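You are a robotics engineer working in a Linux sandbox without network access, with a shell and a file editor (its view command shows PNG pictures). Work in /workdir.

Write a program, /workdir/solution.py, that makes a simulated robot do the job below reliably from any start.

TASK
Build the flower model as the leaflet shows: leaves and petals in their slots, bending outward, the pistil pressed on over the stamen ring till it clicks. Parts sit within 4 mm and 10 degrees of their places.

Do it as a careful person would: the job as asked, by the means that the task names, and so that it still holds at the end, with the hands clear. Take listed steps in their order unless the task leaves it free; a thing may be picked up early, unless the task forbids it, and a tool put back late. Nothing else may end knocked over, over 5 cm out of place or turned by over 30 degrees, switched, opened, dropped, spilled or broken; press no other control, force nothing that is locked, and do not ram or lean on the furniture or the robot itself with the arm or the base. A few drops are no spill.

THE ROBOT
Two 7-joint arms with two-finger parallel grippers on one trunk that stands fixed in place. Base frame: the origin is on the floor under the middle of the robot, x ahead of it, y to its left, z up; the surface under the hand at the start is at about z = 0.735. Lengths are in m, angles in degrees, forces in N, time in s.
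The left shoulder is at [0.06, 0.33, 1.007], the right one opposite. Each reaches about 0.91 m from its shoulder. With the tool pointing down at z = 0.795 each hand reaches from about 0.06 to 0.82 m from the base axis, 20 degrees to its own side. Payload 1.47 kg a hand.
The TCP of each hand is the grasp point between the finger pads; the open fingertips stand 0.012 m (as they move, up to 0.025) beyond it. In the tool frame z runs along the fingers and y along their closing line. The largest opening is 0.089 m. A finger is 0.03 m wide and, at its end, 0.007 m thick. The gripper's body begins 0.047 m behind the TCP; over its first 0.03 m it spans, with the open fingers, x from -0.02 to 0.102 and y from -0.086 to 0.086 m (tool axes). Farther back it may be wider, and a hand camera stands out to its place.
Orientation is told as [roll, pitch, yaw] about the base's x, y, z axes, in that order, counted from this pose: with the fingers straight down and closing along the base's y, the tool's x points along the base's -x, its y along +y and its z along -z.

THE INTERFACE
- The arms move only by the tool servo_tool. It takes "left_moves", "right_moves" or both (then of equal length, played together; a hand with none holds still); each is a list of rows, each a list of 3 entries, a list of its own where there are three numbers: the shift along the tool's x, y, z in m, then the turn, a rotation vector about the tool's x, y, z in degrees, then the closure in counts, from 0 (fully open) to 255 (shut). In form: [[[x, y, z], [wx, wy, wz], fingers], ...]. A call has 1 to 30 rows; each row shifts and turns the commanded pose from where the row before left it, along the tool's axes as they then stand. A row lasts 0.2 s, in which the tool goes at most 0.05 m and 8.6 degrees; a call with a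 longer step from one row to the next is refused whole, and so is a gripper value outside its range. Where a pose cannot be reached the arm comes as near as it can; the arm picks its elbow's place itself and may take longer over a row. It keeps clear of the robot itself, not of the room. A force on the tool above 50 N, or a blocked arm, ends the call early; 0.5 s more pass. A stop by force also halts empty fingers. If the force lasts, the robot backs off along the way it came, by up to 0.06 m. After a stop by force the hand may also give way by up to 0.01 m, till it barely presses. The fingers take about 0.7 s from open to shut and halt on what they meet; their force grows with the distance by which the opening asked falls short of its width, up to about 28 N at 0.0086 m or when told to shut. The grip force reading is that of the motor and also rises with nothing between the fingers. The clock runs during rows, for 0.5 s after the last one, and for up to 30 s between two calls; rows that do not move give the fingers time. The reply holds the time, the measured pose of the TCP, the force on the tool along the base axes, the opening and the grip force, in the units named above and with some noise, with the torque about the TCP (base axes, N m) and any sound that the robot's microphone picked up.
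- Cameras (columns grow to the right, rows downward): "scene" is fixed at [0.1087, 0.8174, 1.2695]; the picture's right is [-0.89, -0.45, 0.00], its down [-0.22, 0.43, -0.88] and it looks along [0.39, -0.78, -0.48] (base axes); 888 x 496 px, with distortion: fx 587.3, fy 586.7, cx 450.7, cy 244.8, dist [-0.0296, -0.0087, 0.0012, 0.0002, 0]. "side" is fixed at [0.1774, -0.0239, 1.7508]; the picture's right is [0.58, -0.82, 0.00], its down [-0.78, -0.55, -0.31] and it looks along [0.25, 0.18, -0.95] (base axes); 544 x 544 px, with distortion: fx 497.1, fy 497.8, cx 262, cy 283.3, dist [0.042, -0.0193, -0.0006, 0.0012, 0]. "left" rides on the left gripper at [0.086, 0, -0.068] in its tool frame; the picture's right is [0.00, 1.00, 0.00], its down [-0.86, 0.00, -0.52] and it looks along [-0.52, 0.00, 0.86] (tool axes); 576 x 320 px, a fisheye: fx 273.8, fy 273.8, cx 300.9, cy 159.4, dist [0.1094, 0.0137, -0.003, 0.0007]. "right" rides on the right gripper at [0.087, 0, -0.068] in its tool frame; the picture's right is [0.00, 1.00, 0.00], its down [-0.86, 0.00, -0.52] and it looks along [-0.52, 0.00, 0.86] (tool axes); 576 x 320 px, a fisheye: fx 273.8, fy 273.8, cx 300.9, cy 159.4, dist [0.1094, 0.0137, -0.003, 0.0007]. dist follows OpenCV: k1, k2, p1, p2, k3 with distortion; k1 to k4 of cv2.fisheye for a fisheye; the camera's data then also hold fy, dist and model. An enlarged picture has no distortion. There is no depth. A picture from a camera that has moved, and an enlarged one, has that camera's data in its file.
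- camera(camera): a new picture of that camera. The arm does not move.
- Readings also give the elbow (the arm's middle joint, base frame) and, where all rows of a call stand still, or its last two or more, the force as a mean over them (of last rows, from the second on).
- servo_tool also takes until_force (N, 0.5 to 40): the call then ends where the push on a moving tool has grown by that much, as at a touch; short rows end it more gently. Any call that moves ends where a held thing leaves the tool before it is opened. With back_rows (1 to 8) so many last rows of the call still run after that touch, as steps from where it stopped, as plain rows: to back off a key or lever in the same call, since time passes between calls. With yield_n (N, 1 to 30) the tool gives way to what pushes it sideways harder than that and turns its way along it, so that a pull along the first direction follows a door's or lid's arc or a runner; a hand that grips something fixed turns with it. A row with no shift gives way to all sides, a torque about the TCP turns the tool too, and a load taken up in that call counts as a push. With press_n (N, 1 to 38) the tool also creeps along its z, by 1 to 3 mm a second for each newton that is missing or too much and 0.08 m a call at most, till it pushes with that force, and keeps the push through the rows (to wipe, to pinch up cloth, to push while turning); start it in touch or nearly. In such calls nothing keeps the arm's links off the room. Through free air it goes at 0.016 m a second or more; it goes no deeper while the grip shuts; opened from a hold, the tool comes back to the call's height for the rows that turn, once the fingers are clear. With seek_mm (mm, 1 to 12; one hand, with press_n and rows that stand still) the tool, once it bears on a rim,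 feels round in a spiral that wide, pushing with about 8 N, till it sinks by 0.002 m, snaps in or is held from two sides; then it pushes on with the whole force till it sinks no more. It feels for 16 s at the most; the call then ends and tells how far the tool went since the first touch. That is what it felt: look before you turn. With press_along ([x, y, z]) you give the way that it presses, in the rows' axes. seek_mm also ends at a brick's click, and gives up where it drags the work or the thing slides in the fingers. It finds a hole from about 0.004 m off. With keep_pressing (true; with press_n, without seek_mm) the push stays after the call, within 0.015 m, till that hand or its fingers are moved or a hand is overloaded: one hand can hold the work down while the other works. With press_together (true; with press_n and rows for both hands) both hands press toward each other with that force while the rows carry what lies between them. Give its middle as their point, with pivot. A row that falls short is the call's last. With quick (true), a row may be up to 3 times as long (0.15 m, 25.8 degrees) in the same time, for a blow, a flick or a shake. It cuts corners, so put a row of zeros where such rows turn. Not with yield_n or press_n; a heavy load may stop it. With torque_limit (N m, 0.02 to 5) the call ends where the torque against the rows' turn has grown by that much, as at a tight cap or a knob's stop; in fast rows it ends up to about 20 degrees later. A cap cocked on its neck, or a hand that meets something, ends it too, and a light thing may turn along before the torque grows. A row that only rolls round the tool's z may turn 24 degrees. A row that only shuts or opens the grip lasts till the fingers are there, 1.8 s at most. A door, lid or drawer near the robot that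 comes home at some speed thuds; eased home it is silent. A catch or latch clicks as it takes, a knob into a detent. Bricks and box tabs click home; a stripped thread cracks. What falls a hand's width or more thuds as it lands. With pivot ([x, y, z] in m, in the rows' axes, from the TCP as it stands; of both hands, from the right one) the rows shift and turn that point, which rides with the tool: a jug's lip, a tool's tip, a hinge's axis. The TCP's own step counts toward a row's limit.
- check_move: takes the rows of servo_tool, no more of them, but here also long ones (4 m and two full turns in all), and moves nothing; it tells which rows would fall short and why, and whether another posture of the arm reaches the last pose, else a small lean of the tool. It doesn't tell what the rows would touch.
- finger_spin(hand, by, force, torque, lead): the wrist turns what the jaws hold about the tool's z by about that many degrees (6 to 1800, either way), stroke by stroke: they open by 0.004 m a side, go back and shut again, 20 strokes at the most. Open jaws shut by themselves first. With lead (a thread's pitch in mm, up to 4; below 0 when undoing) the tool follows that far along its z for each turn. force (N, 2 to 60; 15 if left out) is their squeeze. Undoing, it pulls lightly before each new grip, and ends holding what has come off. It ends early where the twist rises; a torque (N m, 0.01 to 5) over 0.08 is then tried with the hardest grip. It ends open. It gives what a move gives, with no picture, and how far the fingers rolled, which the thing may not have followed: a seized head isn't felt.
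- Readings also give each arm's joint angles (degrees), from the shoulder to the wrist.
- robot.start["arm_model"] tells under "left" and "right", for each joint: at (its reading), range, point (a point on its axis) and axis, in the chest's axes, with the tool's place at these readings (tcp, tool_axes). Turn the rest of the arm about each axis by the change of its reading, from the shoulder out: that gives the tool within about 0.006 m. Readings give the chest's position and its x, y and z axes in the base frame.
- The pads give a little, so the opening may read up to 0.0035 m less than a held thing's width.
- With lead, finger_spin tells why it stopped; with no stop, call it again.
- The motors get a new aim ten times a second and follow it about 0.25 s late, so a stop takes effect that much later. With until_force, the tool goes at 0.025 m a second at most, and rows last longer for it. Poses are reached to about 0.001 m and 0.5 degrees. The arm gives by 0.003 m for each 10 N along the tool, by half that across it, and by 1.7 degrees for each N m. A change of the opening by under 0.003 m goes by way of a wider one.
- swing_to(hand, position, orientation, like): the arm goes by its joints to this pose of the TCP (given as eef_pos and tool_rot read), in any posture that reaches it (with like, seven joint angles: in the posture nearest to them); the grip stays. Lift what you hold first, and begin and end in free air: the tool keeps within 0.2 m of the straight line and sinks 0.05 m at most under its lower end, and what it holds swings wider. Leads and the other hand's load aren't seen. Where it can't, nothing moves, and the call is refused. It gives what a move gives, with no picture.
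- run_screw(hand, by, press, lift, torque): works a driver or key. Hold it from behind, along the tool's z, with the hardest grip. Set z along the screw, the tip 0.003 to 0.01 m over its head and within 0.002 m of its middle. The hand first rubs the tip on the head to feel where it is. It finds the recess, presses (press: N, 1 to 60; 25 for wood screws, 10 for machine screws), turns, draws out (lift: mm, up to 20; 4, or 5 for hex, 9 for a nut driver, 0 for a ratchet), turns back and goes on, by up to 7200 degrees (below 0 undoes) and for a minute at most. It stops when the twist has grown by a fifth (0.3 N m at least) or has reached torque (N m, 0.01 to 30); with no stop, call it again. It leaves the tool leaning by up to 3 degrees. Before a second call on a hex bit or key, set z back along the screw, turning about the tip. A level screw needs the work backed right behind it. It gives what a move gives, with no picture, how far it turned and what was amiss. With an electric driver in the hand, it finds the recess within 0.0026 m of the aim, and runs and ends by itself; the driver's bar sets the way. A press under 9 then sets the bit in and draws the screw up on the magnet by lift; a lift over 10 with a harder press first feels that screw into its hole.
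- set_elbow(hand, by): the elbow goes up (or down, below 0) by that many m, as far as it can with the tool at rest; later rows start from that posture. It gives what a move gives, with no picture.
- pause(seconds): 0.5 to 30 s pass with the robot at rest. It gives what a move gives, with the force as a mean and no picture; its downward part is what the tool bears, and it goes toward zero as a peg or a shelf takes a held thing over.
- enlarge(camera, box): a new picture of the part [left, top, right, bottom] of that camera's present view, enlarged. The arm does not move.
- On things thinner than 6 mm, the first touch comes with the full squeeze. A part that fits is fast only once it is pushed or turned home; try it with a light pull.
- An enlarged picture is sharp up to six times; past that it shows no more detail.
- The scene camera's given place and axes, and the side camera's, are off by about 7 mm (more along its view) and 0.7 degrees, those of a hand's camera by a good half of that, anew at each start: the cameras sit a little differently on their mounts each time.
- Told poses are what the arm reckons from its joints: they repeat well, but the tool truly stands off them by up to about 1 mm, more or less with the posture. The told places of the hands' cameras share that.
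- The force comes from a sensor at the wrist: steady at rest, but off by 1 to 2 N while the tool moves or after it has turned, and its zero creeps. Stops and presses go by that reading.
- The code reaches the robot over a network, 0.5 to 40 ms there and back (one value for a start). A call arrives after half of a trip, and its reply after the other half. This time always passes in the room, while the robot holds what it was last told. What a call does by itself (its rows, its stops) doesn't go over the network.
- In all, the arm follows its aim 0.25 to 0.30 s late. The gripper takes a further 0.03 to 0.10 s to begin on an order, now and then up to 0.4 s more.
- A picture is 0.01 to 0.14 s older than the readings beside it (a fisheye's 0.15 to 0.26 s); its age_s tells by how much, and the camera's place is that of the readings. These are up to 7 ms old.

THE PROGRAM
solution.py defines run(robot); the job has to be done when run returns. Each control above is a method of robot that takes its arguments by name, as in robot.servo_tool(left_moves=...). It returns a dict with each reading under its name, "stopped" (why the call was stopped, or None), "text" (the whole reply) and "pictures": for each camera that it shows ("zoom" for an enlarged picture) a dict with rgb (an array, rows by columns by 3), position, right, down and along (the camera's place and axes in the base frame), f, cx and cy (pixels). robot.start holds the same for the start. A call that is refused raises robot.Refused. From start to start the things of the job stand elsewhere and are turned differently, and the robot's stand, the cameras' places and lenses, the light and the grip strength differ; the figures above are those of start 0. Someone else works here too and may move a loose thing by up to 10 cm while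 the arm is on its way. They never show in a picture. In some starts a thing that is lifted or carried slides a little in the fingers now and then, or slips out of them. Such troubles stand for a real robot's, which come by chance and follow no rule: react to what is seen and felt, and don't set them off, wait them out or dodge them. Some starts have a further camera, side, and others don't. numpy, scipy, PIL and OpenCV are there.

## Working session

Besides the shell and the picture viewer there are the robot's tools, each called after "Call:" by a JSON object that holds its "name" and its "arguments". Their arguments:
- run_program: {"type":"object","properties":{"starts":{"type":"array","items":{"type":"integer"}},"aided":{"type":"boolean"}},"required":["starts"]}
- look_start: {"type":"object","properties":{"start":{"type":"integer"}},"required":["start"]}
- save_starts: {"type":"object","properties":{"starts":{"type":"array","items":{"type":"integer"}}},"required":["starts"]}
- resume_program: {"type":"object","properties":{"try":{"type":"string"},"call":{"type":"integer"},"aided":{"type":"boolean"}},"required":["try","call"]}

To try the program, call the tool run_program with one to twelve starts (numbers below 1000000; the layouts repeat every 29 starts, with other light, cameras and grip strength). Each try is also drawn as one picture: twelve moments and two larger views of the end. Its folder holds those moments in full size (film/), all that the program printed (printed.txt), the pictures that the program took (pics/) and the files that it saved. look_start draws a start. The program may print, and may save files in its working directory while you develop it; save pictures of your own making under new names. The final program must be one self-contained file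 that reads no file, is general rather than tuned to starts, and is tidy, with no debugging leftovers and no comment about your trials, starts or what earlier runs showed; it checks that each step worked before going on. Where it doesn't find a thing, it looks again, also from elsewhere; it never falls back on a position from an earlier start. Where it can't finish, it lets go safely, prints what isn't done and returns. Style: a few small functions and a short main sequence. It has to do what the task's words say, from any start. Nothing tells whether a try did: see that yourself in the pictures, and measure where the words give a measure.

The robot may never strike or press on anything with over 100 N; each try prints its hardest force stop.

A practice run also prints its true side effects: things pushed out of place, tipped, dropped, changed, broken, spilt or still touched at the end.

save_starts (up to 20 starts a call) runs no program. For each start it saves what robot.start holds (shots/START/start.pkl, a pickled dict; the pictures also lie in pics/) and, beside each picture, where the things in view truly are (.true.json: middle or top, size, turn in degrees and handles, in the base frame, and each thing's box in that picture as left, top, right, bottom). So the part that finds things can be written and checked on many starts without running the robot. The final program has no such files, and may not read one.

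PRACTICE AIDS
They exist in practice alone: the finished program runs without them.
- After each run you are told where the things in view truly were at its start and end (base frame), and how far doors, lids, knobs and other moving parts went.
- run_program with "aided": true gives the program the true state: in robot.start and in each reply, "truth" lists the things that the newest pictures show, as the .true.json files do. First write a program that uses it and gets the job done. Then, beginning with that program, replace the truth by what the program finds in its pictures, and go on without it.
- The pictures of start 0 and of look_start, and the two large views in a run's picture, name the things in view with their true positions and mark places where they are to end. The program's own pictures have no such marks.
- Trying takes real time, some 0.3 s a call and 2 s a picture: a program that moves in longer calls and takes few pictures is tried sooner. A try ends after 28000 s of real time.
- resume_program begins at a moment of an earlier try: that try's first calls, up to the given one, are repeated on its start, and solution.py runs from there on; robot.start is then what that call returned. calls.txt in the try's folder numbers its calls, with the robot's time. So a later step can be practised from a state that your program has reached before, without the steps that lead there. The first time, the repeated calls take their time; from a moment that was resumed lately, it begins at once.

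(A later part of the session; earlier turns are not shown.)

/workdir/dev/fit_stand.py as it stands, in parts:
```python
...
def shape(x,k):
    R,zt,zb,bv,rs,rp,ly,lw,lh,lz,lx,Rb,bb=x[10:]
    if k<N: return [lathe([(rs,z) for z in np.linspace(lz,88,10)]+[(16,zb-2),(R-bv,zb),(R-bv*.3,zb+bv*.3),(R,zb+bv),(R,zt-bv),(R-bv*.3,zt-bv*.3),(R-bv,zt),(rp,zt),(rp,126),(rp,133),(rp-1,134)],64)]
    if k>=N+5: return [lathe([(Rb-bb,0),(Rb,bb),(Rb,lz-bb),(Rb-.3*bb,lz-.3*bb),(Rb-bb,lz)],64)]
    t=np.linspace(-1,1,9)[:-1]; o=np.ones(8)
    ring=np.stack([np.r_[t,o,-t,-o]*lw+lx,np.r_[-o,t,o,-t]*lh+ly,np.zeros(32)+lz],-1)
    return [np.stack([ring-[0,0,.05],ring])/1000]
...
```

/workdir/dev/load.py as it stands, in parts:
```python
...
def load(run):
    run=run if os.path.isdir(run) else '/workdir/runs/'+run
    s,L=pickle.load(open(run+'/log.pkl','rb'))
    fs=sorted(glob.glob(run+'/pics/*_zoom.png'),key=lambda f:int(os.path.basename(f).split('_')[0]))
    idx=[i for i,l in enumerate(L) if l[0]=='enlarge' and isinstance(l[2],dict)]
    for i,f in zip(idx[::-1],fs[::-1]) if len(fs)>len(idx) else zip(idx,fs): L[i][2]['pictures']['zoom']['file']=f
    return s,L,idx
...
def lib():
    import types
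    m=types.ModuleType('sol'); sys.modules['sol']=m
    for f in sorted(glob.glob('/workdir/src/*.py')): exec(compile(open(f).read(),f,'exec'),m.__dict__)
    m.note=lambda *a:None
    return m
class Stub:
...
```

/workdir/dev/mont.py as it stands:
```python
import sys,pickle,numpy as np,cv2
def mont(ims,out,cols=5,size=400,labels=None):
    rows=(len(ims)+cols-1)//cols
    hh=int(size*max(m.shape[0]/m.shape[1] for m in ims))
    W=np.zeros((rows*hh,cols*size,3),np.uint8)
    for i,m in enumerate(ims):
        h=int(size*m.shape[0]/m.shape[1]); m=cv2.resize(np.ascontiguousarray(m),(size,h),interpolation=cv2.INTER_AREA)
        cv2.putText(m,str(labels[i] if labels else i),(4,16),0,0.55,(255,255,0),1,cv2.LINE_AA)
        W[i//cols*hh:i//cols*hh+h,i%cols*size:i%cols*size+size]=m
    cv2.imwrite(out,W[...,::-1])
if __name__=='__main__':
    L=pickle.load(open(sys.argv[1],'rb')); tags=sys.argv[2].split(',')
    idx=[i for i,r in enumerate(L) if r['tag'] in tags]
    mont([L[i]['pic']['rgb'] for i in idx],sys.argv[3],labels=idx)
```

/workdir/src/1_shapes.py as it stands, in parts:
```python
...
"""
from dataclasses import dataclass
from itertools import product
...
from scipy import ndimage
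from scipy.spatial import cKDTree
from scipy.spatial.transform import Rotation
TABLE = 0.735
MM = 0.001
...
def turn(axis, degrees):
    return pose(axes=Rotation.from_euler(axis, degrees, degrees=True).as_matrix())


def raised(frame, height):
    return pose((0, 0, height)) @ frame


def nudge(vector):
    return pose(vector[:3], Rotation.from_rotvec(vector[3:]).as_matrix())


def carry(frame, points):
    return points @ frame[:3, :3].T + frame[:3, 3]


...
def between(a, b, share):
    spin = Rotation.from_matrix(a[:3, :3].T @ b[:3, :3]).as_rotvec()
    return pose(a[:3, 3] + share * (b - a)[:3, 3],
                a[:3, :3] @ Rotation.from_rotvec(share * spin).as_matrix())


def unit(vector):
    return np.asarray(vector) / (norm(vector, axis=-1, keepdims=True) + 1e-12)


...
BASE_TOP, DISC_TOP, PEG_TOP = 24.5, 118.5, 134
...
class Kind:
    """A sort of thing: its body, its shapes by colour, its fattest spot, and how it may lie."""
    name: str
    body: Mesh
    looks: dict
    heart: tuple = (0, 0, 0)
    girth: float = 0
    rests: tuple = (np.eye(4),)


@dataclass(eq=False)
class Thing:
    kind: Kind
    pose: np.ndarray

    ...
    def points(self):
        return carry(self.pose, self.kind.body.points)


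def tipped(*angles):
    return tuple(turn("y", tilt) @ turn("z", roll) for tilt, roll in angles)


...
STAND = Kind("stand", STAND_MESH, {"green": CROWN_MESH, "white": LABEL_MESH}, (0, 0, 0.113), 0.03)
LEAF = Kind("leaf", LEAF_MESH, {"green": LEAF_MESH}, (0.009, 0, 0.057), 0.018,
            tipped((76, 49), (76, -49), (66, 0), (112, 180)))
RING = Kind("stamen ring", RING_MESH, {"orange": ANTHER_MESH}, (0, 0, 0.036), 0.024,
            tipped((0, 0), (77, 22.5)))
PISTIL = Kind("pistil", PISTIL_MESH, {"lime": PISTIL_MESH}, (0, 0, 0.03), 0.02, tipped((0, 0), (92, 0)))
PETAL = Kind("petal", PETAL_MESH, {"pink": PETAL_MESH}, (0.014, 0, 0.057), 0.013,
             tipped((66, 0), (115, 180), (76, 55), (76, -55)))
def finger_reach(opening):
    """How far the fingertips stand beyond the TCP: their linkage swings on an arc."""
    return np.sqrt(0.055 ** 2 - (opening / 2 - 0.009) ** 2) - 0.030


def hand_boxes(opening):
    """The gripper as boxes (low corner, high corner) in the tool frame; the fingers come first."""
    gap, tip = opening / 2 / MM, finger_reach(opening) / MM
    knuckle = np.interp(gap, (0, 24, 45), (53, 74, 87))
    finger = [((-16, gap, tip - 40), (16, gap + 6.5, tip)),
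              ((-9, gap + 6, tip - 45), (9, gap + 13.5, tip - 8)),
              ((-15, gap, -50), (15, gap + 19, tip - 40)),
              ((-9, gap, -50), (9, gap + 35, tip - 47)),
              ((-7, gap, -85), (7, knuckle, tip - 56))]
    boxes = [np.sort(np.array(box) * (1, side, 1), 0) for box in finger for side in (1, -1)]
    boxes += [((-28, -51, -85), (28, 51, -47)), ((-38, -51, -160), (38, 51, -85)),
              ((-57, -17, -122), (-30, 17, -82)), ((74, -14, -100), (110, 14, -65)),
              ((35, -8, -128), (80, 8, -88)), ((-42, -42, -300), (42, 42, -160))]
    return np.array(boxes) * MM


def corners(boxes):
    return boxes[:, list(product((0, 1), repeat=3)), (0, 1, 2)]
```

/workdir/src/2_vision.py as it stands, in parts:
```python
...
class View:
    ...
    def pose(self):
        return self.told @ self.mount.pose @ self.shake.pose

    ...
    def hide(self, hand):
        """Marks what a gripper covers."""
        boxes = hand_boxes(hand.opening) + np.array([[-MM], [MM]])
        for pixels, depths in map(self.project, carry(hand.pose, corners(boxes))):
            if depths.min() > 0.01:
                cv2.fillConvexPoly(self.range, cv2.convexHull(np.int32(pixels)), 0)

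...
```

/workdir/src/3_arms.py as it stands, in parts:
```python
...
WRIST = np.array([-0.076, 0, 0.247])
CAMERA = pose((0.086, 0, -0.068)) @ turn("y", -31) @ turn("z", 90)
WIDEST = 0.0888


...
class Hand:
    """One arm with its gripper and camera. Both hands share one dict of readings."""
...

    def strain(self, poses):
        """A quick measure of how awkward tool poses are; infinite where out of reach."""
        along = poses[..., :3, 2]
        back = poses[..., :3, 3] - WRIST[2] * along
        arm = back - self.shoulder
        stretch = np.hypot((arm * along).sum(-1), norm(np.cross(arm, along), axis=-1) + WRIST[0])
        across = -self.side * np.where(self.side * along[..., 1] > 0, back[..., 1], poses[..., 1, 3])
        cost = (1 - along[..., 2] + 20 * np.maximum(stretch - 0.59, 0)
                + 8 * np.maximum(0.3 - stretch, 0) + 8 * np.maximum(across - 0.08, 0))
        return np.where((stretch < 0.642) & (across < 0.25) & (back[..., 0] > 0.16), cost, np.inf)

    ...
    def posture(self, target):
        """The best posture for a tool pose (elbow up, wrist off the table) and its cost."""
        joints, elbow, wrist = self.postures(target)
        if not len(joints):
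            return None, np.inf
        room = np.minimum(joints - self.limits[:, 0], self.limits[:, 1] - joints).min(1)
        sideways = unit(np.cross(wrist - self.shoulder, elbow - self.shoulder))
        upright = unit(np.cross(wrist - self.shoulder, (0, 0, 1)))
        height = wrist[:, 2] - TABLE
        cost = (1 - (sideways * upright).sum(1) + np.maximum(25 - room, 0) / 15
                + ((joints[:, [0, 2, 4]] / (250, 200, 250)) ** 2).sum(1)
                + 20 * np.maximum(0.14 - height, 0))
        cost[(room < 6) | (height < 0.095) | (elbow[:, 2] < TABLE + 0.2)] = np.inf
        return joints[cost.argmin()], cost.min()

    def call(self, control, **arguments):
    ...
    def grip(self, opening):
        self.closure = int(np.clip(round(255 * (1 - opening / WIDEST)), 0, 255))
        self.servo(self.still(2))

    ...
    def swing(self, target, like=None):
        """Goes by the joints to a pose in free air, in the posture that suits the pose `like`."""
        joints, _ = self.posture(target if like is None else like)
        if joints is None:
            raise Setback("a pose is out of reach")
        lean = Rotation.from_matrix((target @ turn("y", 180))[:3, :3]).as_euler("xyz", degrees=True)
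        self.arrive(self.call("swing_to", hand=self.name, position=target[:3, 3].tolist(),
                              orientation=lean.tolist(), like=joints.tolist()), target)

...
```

View /workdir/pics/m.png

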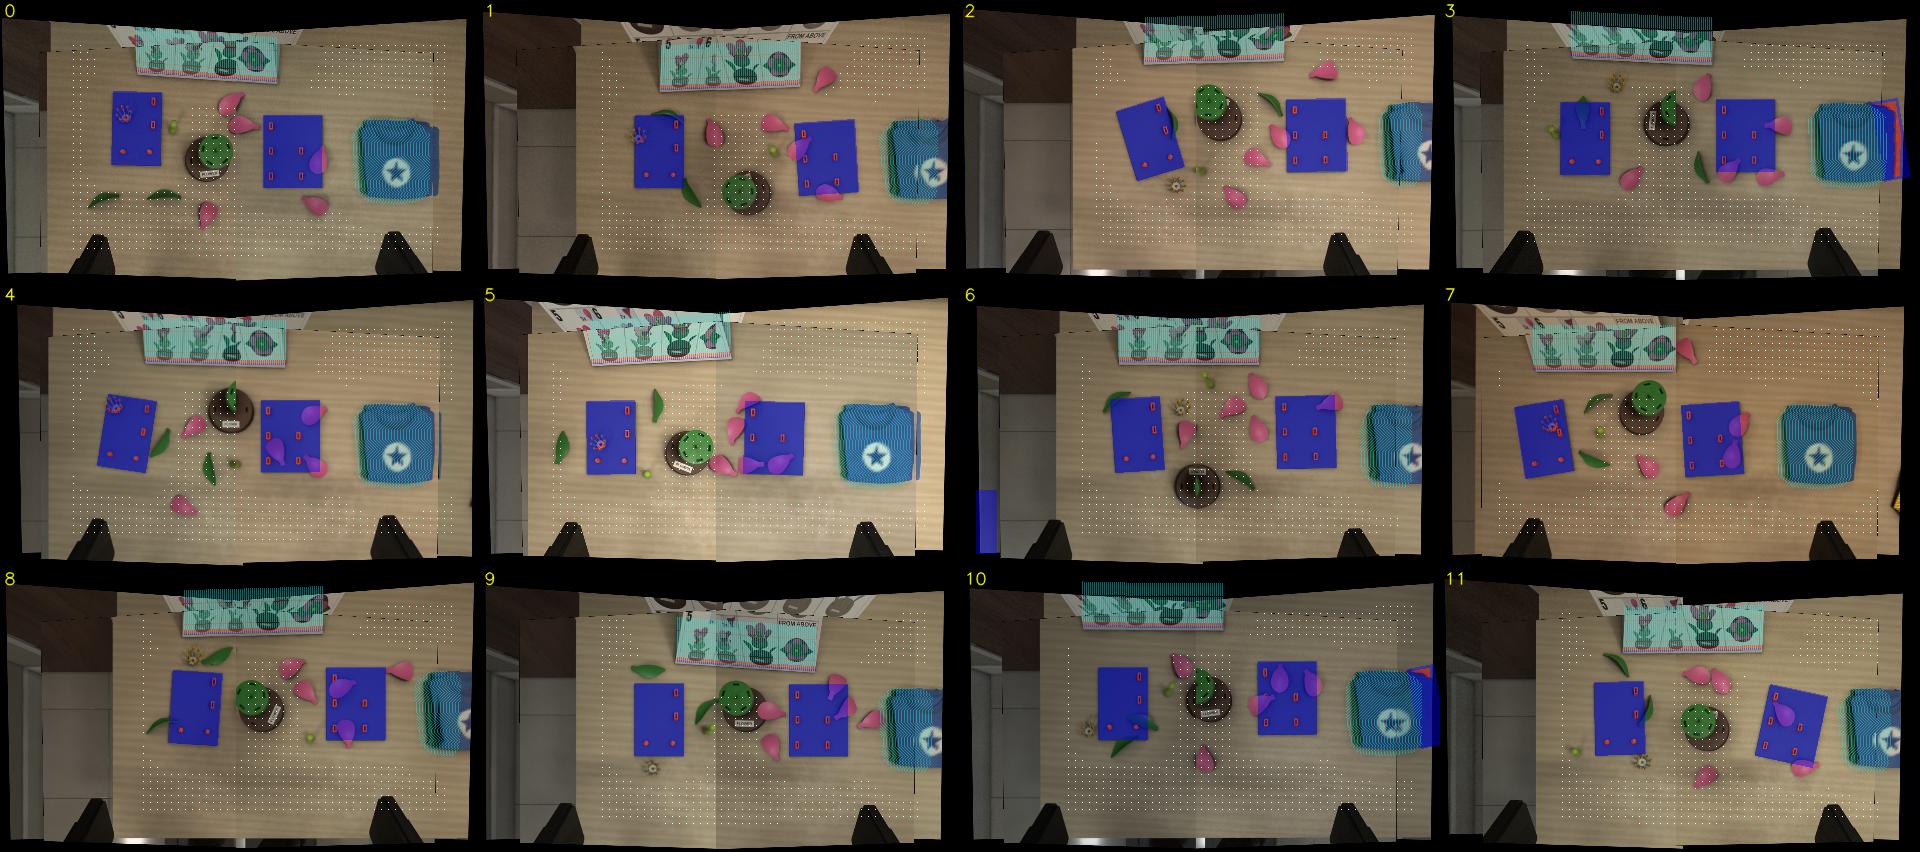

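```bash
cd /workdir; python3 - <<'EOF'
s=open('/workdir/src/1_shapes.py').read()
a=s.index('def hand_boxes(')
s=s[:a]+'''def hand_boxes(opening):
    """The +y half of the gripper as boxes (low corner, high corner); the finger's three come first."""
    gap, tip = opening / 2 / MM, finger_reach(opening) / MM
    return MM * np.array([
        ((-15.5, gap, tip - 40), (15.5, gap + 7, tip)),
        ((-9, gap + 6, tip - 45), (9, gap + 13.5, tip - 8)),
        ((-15, gap, -50), (15, gap + 19, tip - 40)),
        ((-9, gap, -50), (9, gap + 35, tip - 47)),
        ((-7, gap, -85), (7, np.interp(gap, (0, 24, 45), (53, 74, 87)), tip - 56)),
        ((-28, 0, -85), (28, 51, -47)), ((-38, 0, -160), (38, 51, -85)),
        ((-57, 0, -122), (-30, 17, -82)), ((74, 0, -100), (110, 14, -65)),
        ((35, 0, -128), (80, 8, -88)), ((-42, 0, -300), (42, 42, -160))])


def hand_corners(opening, margin=0):
    boxes = hand_boxes(opening) + np.array([[-margin], [margin]])
    half = boxes[:, list(product((0, 1), repeat=3)), (0, 1, 2)]
    return np.concatenate([half, half * (1, -1, 1)])
'''
s=s.replace('''    rests: tuple = (np.eye(4),)
''','''    rests: tuple = (np.eye(4),)
    symmetry: int = 1

    @property
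    def spins(self):
        return [turn("z", 360 * step / self.symmetry) for step in range(self.symmetry)]
''').replace('tipped((0, 0), (77, 22.5)))','tipped((0, 0), (77, 22.5)), 8)').replace('0.02, tipped((0, 0), (92, 0)))','0.02,\n              tipped((0, 0), (92, 0)), 8)').replace('(76, 49), (76, -49)','(76, 48), (76, -48)')
s=s.replace('''def unit(vector):''','''def about(point, rotation):
    return pose(point) @ rotation @ pose(-point)


def unit(vector):''')
open('/workdir/src/1_shapes.py','w').write(s)
s=open('/workdir/src/2_vision.py').read()
s=s.replace('''        boxes = hand_boxes(hand.opening) + np.array([[-MM], [MM]])
        for pixels, depths in map(self.project, carry(hand.pose, corners(boxes))):
''','''        for pixels, depths in map(self.project, carry(hand.pose, hand_corners(hand.opening, MM))):
''')
open('/workdir/src/2_vision.py','w').write(s)
s=open('/workdir/src/3_arms.py').read()
s=s.replace('(across < 0.25)','(across < 0.2)')
s=s.replace('''        """The best posture for a tool pose (elbow up, wrist off the table) and its cost."""''','''        """The best posture for a tool pose (elbow up, wrist off the table): cost, joints, forearm."""''')
s=s.replace('            return None, np.inf\n','            return np.inf, None, None\n')
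s=s.replace('''        return joints[cost.argmin()], cost.min()
''','''        best = cost.argmin()
        return cost[best], joints[best], np.linspace(wrist[best], elbow[best], 8)

    def gate(self, tool):
        """The pose in free air from which the hand goes down to a tool pose."""
        high = raised(tool, max(CRUISE - tool[2, 3], 0))
        inward = unit((self.shoulder - high[:3, 3] + WRIST[2] * high[:3, 2]) * (1, 1, 0))
        pulls = np.arange(0, 0.12, 0.02)
        gates = np.array([pose(pull * inward) @ high for pull in pulls])
        return gates[np.argmin(np.maximum(self.stretch(gates), 0.625) + 0.01 * pulls)]
''')
s=s.replace('''        joints, _ = self.posture(target if like is None else like)
        if joints is None:''','''        _, joints, _ = self.posture(target if like is None else like)
        if joints is None:''')
a=s.index('    def strain('); b=s.index('        across = ')
s=s[:a]+'''    def stretch(self, poses):
        """How far from the shoulder tool poses put the wrist, at the least."""
        along = poses[..., :3, 2]
        arm = poses[..., :3, 3] - WRIST[2] * along - self.shoulder
        return np.hypot((arm * along).sum(-1), norm(np.cross(arm, along), axis=-1) + WRIST[0])

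    def strain(self, poses):
        """A quick measure of how awkward tool poses are; infinite where out of reach."""
        along, stretch = poses[..., :3, 2], self.stretch(poses)
        back = poses[..., :3, 3] - WRIST[2] * along
'''+s[b:]
s=s.replace('cost = (1 - along[..., 2] +','cost = (1 + along[..., 2] +')
s=s.replace('WIDEST = 0.0888','WIDEST = 0.0888\nCRUISE = TABLE + 0.31')
open('/workdir/src/3_arms.py','w').write(s)
EOF
cat > src/5_planning.py <<'EOF'


# ---------------------------------------------------------------- planning

@dataclass(eq=False)
class Seat:
    """Where a part belongs on the stand, in which step of the leaflet, and how deep it goes in."""
    step: int
    kind: Kind
    pose: np.ndarray
    depth: float


def slots(step, kind, radius, top, angles):
    return [Seat(step, kind, turn("z", angle) @ pose((radius * MM, 0, (top - 12) * MM)), 0.012)
            for angle in angles]


SEATS = (slots(2, LEAF, 50, BASE_TOP, (0, 180))
         + [Seat(3, RING, pose((0, 0, DISC_TOP * MM)), 0.0155),
            Seat(4, PISTIL, pose((0, 0, (DISC_TOP + 6) * MM)), 0.0095)]
         + slots(5, PETAL, 33, DISC_TOP, (90, 162, 234)) + slots(6, PETAL, 33, DISC_TOP, (306, 18)))


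class Pinch:
    """A line along which a part is pinched, with the tool poses in the part's frame that do so."""

    def __init__(self, contact, width, cost=0, flat=False):
        self.contact, self.width, self.flat = contact, width, flat
        ways = list(product(range(-175, 180, 10), (0, 180), (-0.009, 0, 0.009), (0.006, 0.011)))
        self.holds = np.array([contact @ turn("zxy", (flip, 180, lean))
                               @ pose((offset, 0, depth - finger_reach(width)))
                               for lean, flip, offset, depth in ways])
        self.costs = cost + np.array([30 * abs(offset) + 100 * (0.011 - depth)
                                      for _, _, offset, depth in ways])

    def squeezed(self, frame):
        """The part's pose once the fingers have shut: pinched flat, a blade stands up on its edge."""
        line = frame @ self.contact
        rise = np.arcsin(line[2, 1]) * unit(np.cross((0, 0, 1), line[:3, 1])) * self.flat
        return about(line[:3, 3], nudge(np.r_[0, 0, 0, rise])) @ frame

    def fits(self, frame):
        return abs((frame @ self.contact)[2, 1]) < (0.88 if self.flat else 0.5)


PINCHES = {
    LEAF: [Pinch(pose((0.013, 0, 0.061)) @ turn("zy", (90, 31)), 0.008, flat=True),
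           Pinch(pose((0.0075, 0, 0.058)), 0.037)],
    PETAL: [Pinch(pose((0.0125, 0, 0.061)), 0.051),
            Pinch(pose((0.015, 0, 0.060)) @ turn("zy", (90, 36)), 0.008, 1, flat=True)],
    RING: [Pinch(pose((0, 0, 0.036)) @ turn("z", 22.5), 0.044)],
    PISTIL: [Pinch(pose((0, 0, 0.0605)), 0.019)],
    STAND: [Pinch(pose((0, 0, 0.1325)) @ turn("z", angle), 0.008) for angle in range(0, 180, 30)]}
REGRASP = 2


def standoff(tool):
    return tool @ pose((0, 0, -0.055))


class Obstacles:
    """Points that a hand has to keep clear of."""

    def __init__(self, points):
        self.points = np.float32(points)

    def gap(self, tool, *openings):
        """The least clearance of the gripper; its body has to keep farther off than its fingers."""
        x, y, z = np.float32(tool[:3, :3].T) @ (self.points - np.float32(tool[:3, 3])).T
        near = (z < 0.035) & (abs(y) < 0.1) & (abs(x - 0.025) < 0.1)
        local = np.array([x[near], abs(y[near]), z[near]])
        boxes = np.float32([hand_boxes(opening) for opening in openings])[..., None]
        gaps = np.maximum(boxes[:, :, 0] - local, local - boxes[:, :, 1]).max(2).min(2, initial=0.02)
        return min(gaps[:, :3].min(), gaps[:, 3:].min() - 0.005)

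    def cost(self, hand, tool, *openings):
        """How tight and awkward it is to go down to a tool pose and to come back."""
        gate, back, lifted = hand.gate(tool), standoff(tool), raised(tool, 0.04)
        way = [tool, between(tool, back, 0.4), back, between(tool, lifted, 0.4), lifted,
               *(between(low, gate, share) for low in (back, lifted) for share in (0.2, 0.45))]
        gap = 0.004
        for frame in way:
            gap = min(gap, self.gap(frame, *openings))
            if gap < -0.001:
                return np.inf
        cost, _, forearm = hand.posture(tool)
        if cost == np.inf or hand.stretch(gate) > 0.64 or cdist(forearm, self.points[::3]).min() < 0.075:
            return np.inf
        return cost + (0.004 - gap) ** 2 / 0.003 ** 2


def ease(hand, tools, width):
    """The quick cost of tool poses; infinite where the gripper would touch the table."""
    cost = np.full(tools.shape[:-2], np.inf)
    down = tools[..., 2, 2] < -0.35
    tools = tools[down]
    lowest = (tools[:, 2, :3] @ hand_corners(width + 0.006).reshape(-1, 3).T).min(1) + tools[:, 2, 3]
    cost[down] = np.where(lowest > TABLE + MM, hand.strain(tools), np.inf)
    return cost


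def cheapest(options, check, most=500):
    """The best of (quick cost, ...) options, where `check` gives the rest of the cost and a result."""
    best, result = np.inf, None
    for quick, *option in sorted(options, key=lambda option: option[0])[:most]:
        if quick >= best - 0.2:
            break
        rest, outcome = check(*option)
        if quick + rest < best:
            best, result = quick + rest, outcome
    return result


def seating_costs(hand, pinch, goals, obstacles):
    """For each hold of a pinch, the cost of bringing the part to the best of its goal poses."""
    tools = np.array(goals)[:, None] @ pinch.holds
    quick = ease(hand, tools, pinch.width)
    costs = np.full(len(pinch.holds), np.inf)
    for hold in np.flatnonzero(quick.min(0) < np.inf):
        for goal in np.argsort(quick[:, hold])[:3]:
            if quick[goal, hold] < costs[hold] - 0.3:
                rest = obstacles.cost(hand, tools[goal, hold], pinch.width + 0.002)
                costs[hold] = min(costs[hold], quick[goal, hold] + rest)
    return costs


def lying_poses(kind, pinch, places):
    """The poses in which a pinched part can be laid down at the given places."""
    frames = [pinch.squeezed(rest) for rest in kind.rests if pinch.fits(rest)]
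    frames = [pose(-carry(frame, kind.body.middle)) @ frame for frame in frames]
    frames = [raised(frame, -carry(frame, kind.body.points)[:, 2].min()) for frame in frames]
    return np.array([pose(place) @ turn("z", yaw) @ frame
                     for place, yaw, frame in product(places, range(0, 360, 30), frames)])


def straddle(part, tool, width, margin):
    """The tool centred on what of the part will lie between its pads, and the opening for that."""
    x, y, z = carry(inv(tool), part.points).T
    y = y[(abs(x) < 0.019) & (z < finger_reach(width) + 0.004)]
    return tool @ pose((0, (y.max() + y.min()) / 2, 0)), min(max(np.ptp(y), width) + 2 * margin, 0.085)


@dataclass
class Grasp:
    """How to pick a part up. `hold` is the tool's pose in the part's frame once it is held."""
    hand: Hand
    part: Thing
    pinch: Pinch
    hold: np.ndarray
    tool: np.ndarray
    opening: float
    direct: bool


class Planner:
    """Chooses the grasp for the next part of a kind, and where to lay it if it needs a new grip."""

    def __init__(self, bench, kind, goals):
        self.bench, self.kind = bench, kind
        obstacles, places = bench.obstacles(bench.loose(kind)), bench.free_places()
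        self.seating, self.lying, self.onward, self.detour = {}, {}, {}, {}
        for pinch in PINCHES[kind]:
            lying = self.lying[pinch] = lying_poses(kind, pinch, places)
            reach = {hand: ease(hand, lying[:, None] @ pinch.holds, pinch.width) for hand in bench.hands}
            for hand in bench.hands:
                self.seating[hand, pinch] = seating_costs(hand, pinch, goals, obstacles)
            onward = [(reach[hand] + pinch.costs + self.seating[hand, pinch]).min(1) for hand in reach]
            self.onward[pinch] = np.minimum(np.min(onward, 0), 20)
            for hand in bench.hands:
                self.detour[hand, pinch] = REGRASP + (reach[hand] + self.onward[pinch][:, None]).min(0)

    def options(self, part):
        for pinch, spin, skew in product(PINCHES[self.kind], self.kind.spins, (0, 20, -20, 40, -40)):
            if not pinch.fits(part.pose @ spin):
                continue
            frame = pinch.squeezed(part.pose @ spin)
            frame = about((frame @ pinch.contact)[:3, 3], turn("z", skew)) @ frame
            for hand in self.bench.hands:
                direct = self.seating[hand, pinch] + (np.inf if skew else 0)
                detour = self.detour[hand, pinch] + (skew / 25) ** 2
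                costs = pinch.costs + ease(hand, frame @ pinch.holds, pinch.width) + np.minimum(direct, detour)
                for index in np.flatnonzero(costs < np.inf):
                    hold = pinch.holds[index]
                    yield costs[index], Grasp(hand, part, pinch, hold, frame @ hold, 0,
                                              direct[index] < detour[index])

    def grasp(self):
        def check(grasp):
            width, best = grasp.pinch.width, (np.inf, None)
            for margin, penalty in ((0.007, 0), (0.0035, 0.6)):
                tool, opening = straddle(grasp.part, grasp.tool, width, margin)
                cost = penalty + obstacles[grasp.part].cost(grasp.hand, tool, width, opening)
                if cost < best[0]:
                    best = cost + self.bench.doubt(tool), replace(grasp, tool=tool, opening=opening)
            return best

        obstacles = {part: self.bench.obstacles([part]) for part in self.bench.loose(self.kind)}
        return cheapest([option for part in obstacles for option in self.options(part)], check, 4000)

    def place(self, grasp):
        """The tool pose that lays a held part down where it is best taken up again."""
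        tools = self.lying[grasp.pinch] @ grasp.hold
        costs = ease(grasp.hand, raised(tools, 0.002), grasp.pinch.width) + self.onward[grasp.pinch]
        obstacles = self.bench.obstacles([grasp.part])
        return cheapest(zip(costs, tools), lambda tool: (obstacles.cost(grasp.hand, tool, 0.065), tool))
EOF
sed -i 's/^from dataclasses import dataclass/from dataclasses import dataclass, replace/; s/^from scipy.spatial import cKDTree/from scipy.spatial.distance import cdist/' src/1_shapes.py
cd dev; cat > map1.py <<'EOF'
from load import *
import time
S=lib(); globals().update({k:v for k,v in S.__dict__.items() if k[0]!='_'})
s,L,idx=load('009_start203'); H=[Hand(Stub(s),n,dict(s)) for n in('left','right')]
ways=np.array(list(product(range(-175, 180, 10), (0, 180), (-9, 0, 9), (6, 11))))
places=[(.36,.25,TABLE),(.36,-.25,TABLE)]
st=Thing(STAND,pose((.45,0,TABLE))@turn('z',30))
for si in (0,2,3,4,8):
    seat=SEATS[si]; ob=Obstacles(np.concatenate([st.points]+[Thing(x.kind,st.pose@x.pose@turn('y',3*(x.kind in(PETAL,LEAF)))).points for x in SEATS[:si]]))
    for pinch in PINCHES[seat.kind]:
        t=time.time(); c=np.minimum(*[seating_costs(h,pinch,[st.pose@seat.pose@sp for sp in seat.kind.spins],ob) for h in H])+pinch.costs; t1=time.time()-t
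        ly=lying_poses(seat.kind,pinch,places); nr=len(ly)//24
        print(seat.kind.name,si,pinch.width,'%.1fs'%t1,np.isfinite(c).sum())
        for r in range(nr):
            p=np.minimum(*[ease(h,ly[r::nr,None]@pinch.holds,pinch.width).min(0) for h in H])
            print('    rest',r,[(*ways[i].tolist(),round(float(c[i]),1),round(float(p[i]),1)) for i in np.argsort(c+p)[:7] if c[i]+p[i]<99])
EOF
python3 map1.py
```

```text
leaf 0 0.008 0.4s 164
    rest 0 [(35, 0, 0, 6, 1.0, 0.6), (45, 0, 0, 6, 1.5, 0.4), (35, 0, 9, 6, 1.4, 0.6), (55, 0, 0, 6, 1.7, 0.3), (45, 0, 9, 6, 2.1, 0.4), (65, 0, 0, 6, 2.7, 0.2), (65, 180, 0, 6, 2.7, 0.2)]
    rest 1 [(-55, 180, 0, 6, 1.6, 0.3), (-35, 180, 0, 6, 1.4, 0.6), (-45, 180, 0, 6, 1.7, 0.4), (-35, 180, 9, 6, 1.8, 0.6), (-45, 180, 9, 6, 2.1, 0.4), (-65, 0, 0, 6, 2.5, 0.2), (-65, 180, 0, 6, 2.5, 0.2)]
leaf 0 0.037 0.3s 78
    rest 0 [(-5, 180, 0, 6, 2.6, 0.5)]
    rest 1 []
stamen ring 2 0.044 0.7s 168
    rest 0 [(-15, 180, 0, 11, 0.1, 0.0), (15, 180, 0, 11, 0.1, 0.0), (15, 0, 0, 11, 0.1, 0.0), (-15, 0, 0, 11, 0.1, 0.0), (-25, 180, 0, 11, 0.1, 0.1), (-25, 0, 0, 11, 0.1, 0.1), (25, 180, 0, 11, 0.1, 0.1)]
pistil 3 0.019 0.9s 168
    rest 0 [(15, 0, 0, 11, 0.1, 0.0), (15, 180, 0, 11, 0.1, 0.0), (-15, 180, 0, 11, 0.1, 0.0), (-15, 0, 0, 11, 0.1, 0.0), (-25, 0, 0, 11, 0.1, 0.1), (25, 180, 0, 11, 0.1, 0.1), (25, 0, 0, 11, 0.1, 0.1)]
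    rest 1 [(-25, 180, 9, 6, 0.9, 0.6), (-65, 180, 9, 6, 1.8, 0.1), (-65, 0, -9, 6, 1.8, 0.1)]
petal 4 0.051 0.6s 156
    rest 0 [(-35, 180, 9, 11, 0.5, 0.1), (-35, 0, -9, 11, 0.5, 0.1), (-25, 180, 9, 11, 0.4, 0.2), (-25, 0, -9, 11, 0.4, 0.2), (-15, 180, 9, 11, 0.3, 0.4), (-5, 180, 9, 11, 0.3, 0.5), (-35, 0, 0, 6, 0.7, 0.1)]
    rest 1 []
petal 4 0.008 0.4s 144
    rest 0 [(35, 0, 0, 11, 1.5, 0.6), (45, 0, 0, 11, 1.7, 0.4), (55, 180, 0, 11, 1.9, 0.3), (55, 0, 0, 11, 1.9, 0.3), (35, 0, 9, 11, 1.8, 0.6), (45, 0, 9, 11, 2.0, 0.4), (35, 0, 0, 6, 2.0, 0.6)]
    rest 1 [(-45, 180, 0, 11, 1.5, 0.4), (-35, 180, 0, 11, 1.4, 0.6), (-55, 180, 0, 11, 1.8, 0.3), (-45, 180, 9, 11, 1.8, 0.4), (-35, 180, 9, 11, 1.7, 0.6), (-55, 180, 0, 6, 2.1, 0.3), (-45, 180, 0, 6, 2.0, 0.4)]
petal 8 0.051 0.4s 85
    rest 0 [(-45, 0, 9, 6, 2.4, 0.1), (-55, 0, 9, 6, 3.6, 0.0)]
    rest 1 []
petal 8 0.008 0.3s 110
    rest 0 [(45, 0, 0, 11, 1.6, 0.4), (35, 0, 0, 11, 1.5, 0.6), (55, 0, 0, 11, 1.8, 0.3), (55, 180, 0, 11, 1.8, 0.3), (35, 0, 9, 11, 1.8, 0.6), (45, 0, 0, 6, 2.1, 0.4), (35, 0, 0, 6, 2.0, 0.6)]
    rest 1 [(-35, 180, 0, 11, 2.4, 0.6)]
```

```bash
cd /workdir; cat dev/grip_view.py | head -30; ls runs/005_start0/pics | grep png | tr '\n' ' '; ls pics
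```

```text
import sys; sys.path.insert(0,'dev')
from sil import *; from mont import mont
L=pickle.load(open('runs/005_start0/log.pkl','rb'))
G=[r for r in L if r['tag']=='g']; ims=[]
for i,r in enumerate(G):
    if i in(5,7): continue
    p=r['pic']; T=inv(camT(p))@pose(*r['pose']['left'])
    half,cz,stp=(140,-100,20) if i%4==0 else (75,-35,10)
    g=(np.arange(600)-299.5)/600*2*half; X,Z=np.meshgrid(g,g+cz)
    P=np.stack([X*0-15,X,Z],-1) if i<4 else np.stack([X,X*0,Z],-1)
    u=px(p,app(T,P/1000)).astype(np.float32); im=cv2.remap(p['rgb'],u[...,0],u[...,1],cv2.INTER_CUBIC)
    im=(255*(im/255.)**0.5).astype(np.uint8)
    for v in range(-300,300,stp):
        a=int((v/half+1)*300); b=int(((v-cz)/half+1)*300)
        for w in range(-300,300,stp): cv2.circle(im,(a,int(((w-cz)/half+1)*300)),1,(255,0,0),-1)
        if v%(2*stp)==0: cv2.putText(im,str(v),(a-10,595),0,.4,(0,0,255)); cv2.putText(im,str(v),(2,b+4),0,.4,(0,0,255))
    ims.append(im)
O=[r for r in L if r['tag']=='own']
ims+=[(255*(r['pic']['rgb']/255.)**0.6).astype(np.uint8) for r in O[3:5]]
mont(ims,'/tmp/a.png',4,500)
000_left.png 000_right.png 000_scene.png 000_side.png 005_zoom.png 006_zoom.png 007_zoom.png 009_zoom.png 010_zoom.png 012_zoom.png 013_zoom.png 017_zoom.png 018_zoom.png 019_zoom.png 021_zoom.png 022_zoom.png 024_zoom.png 025_zoom.png m.png
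m2.png
```

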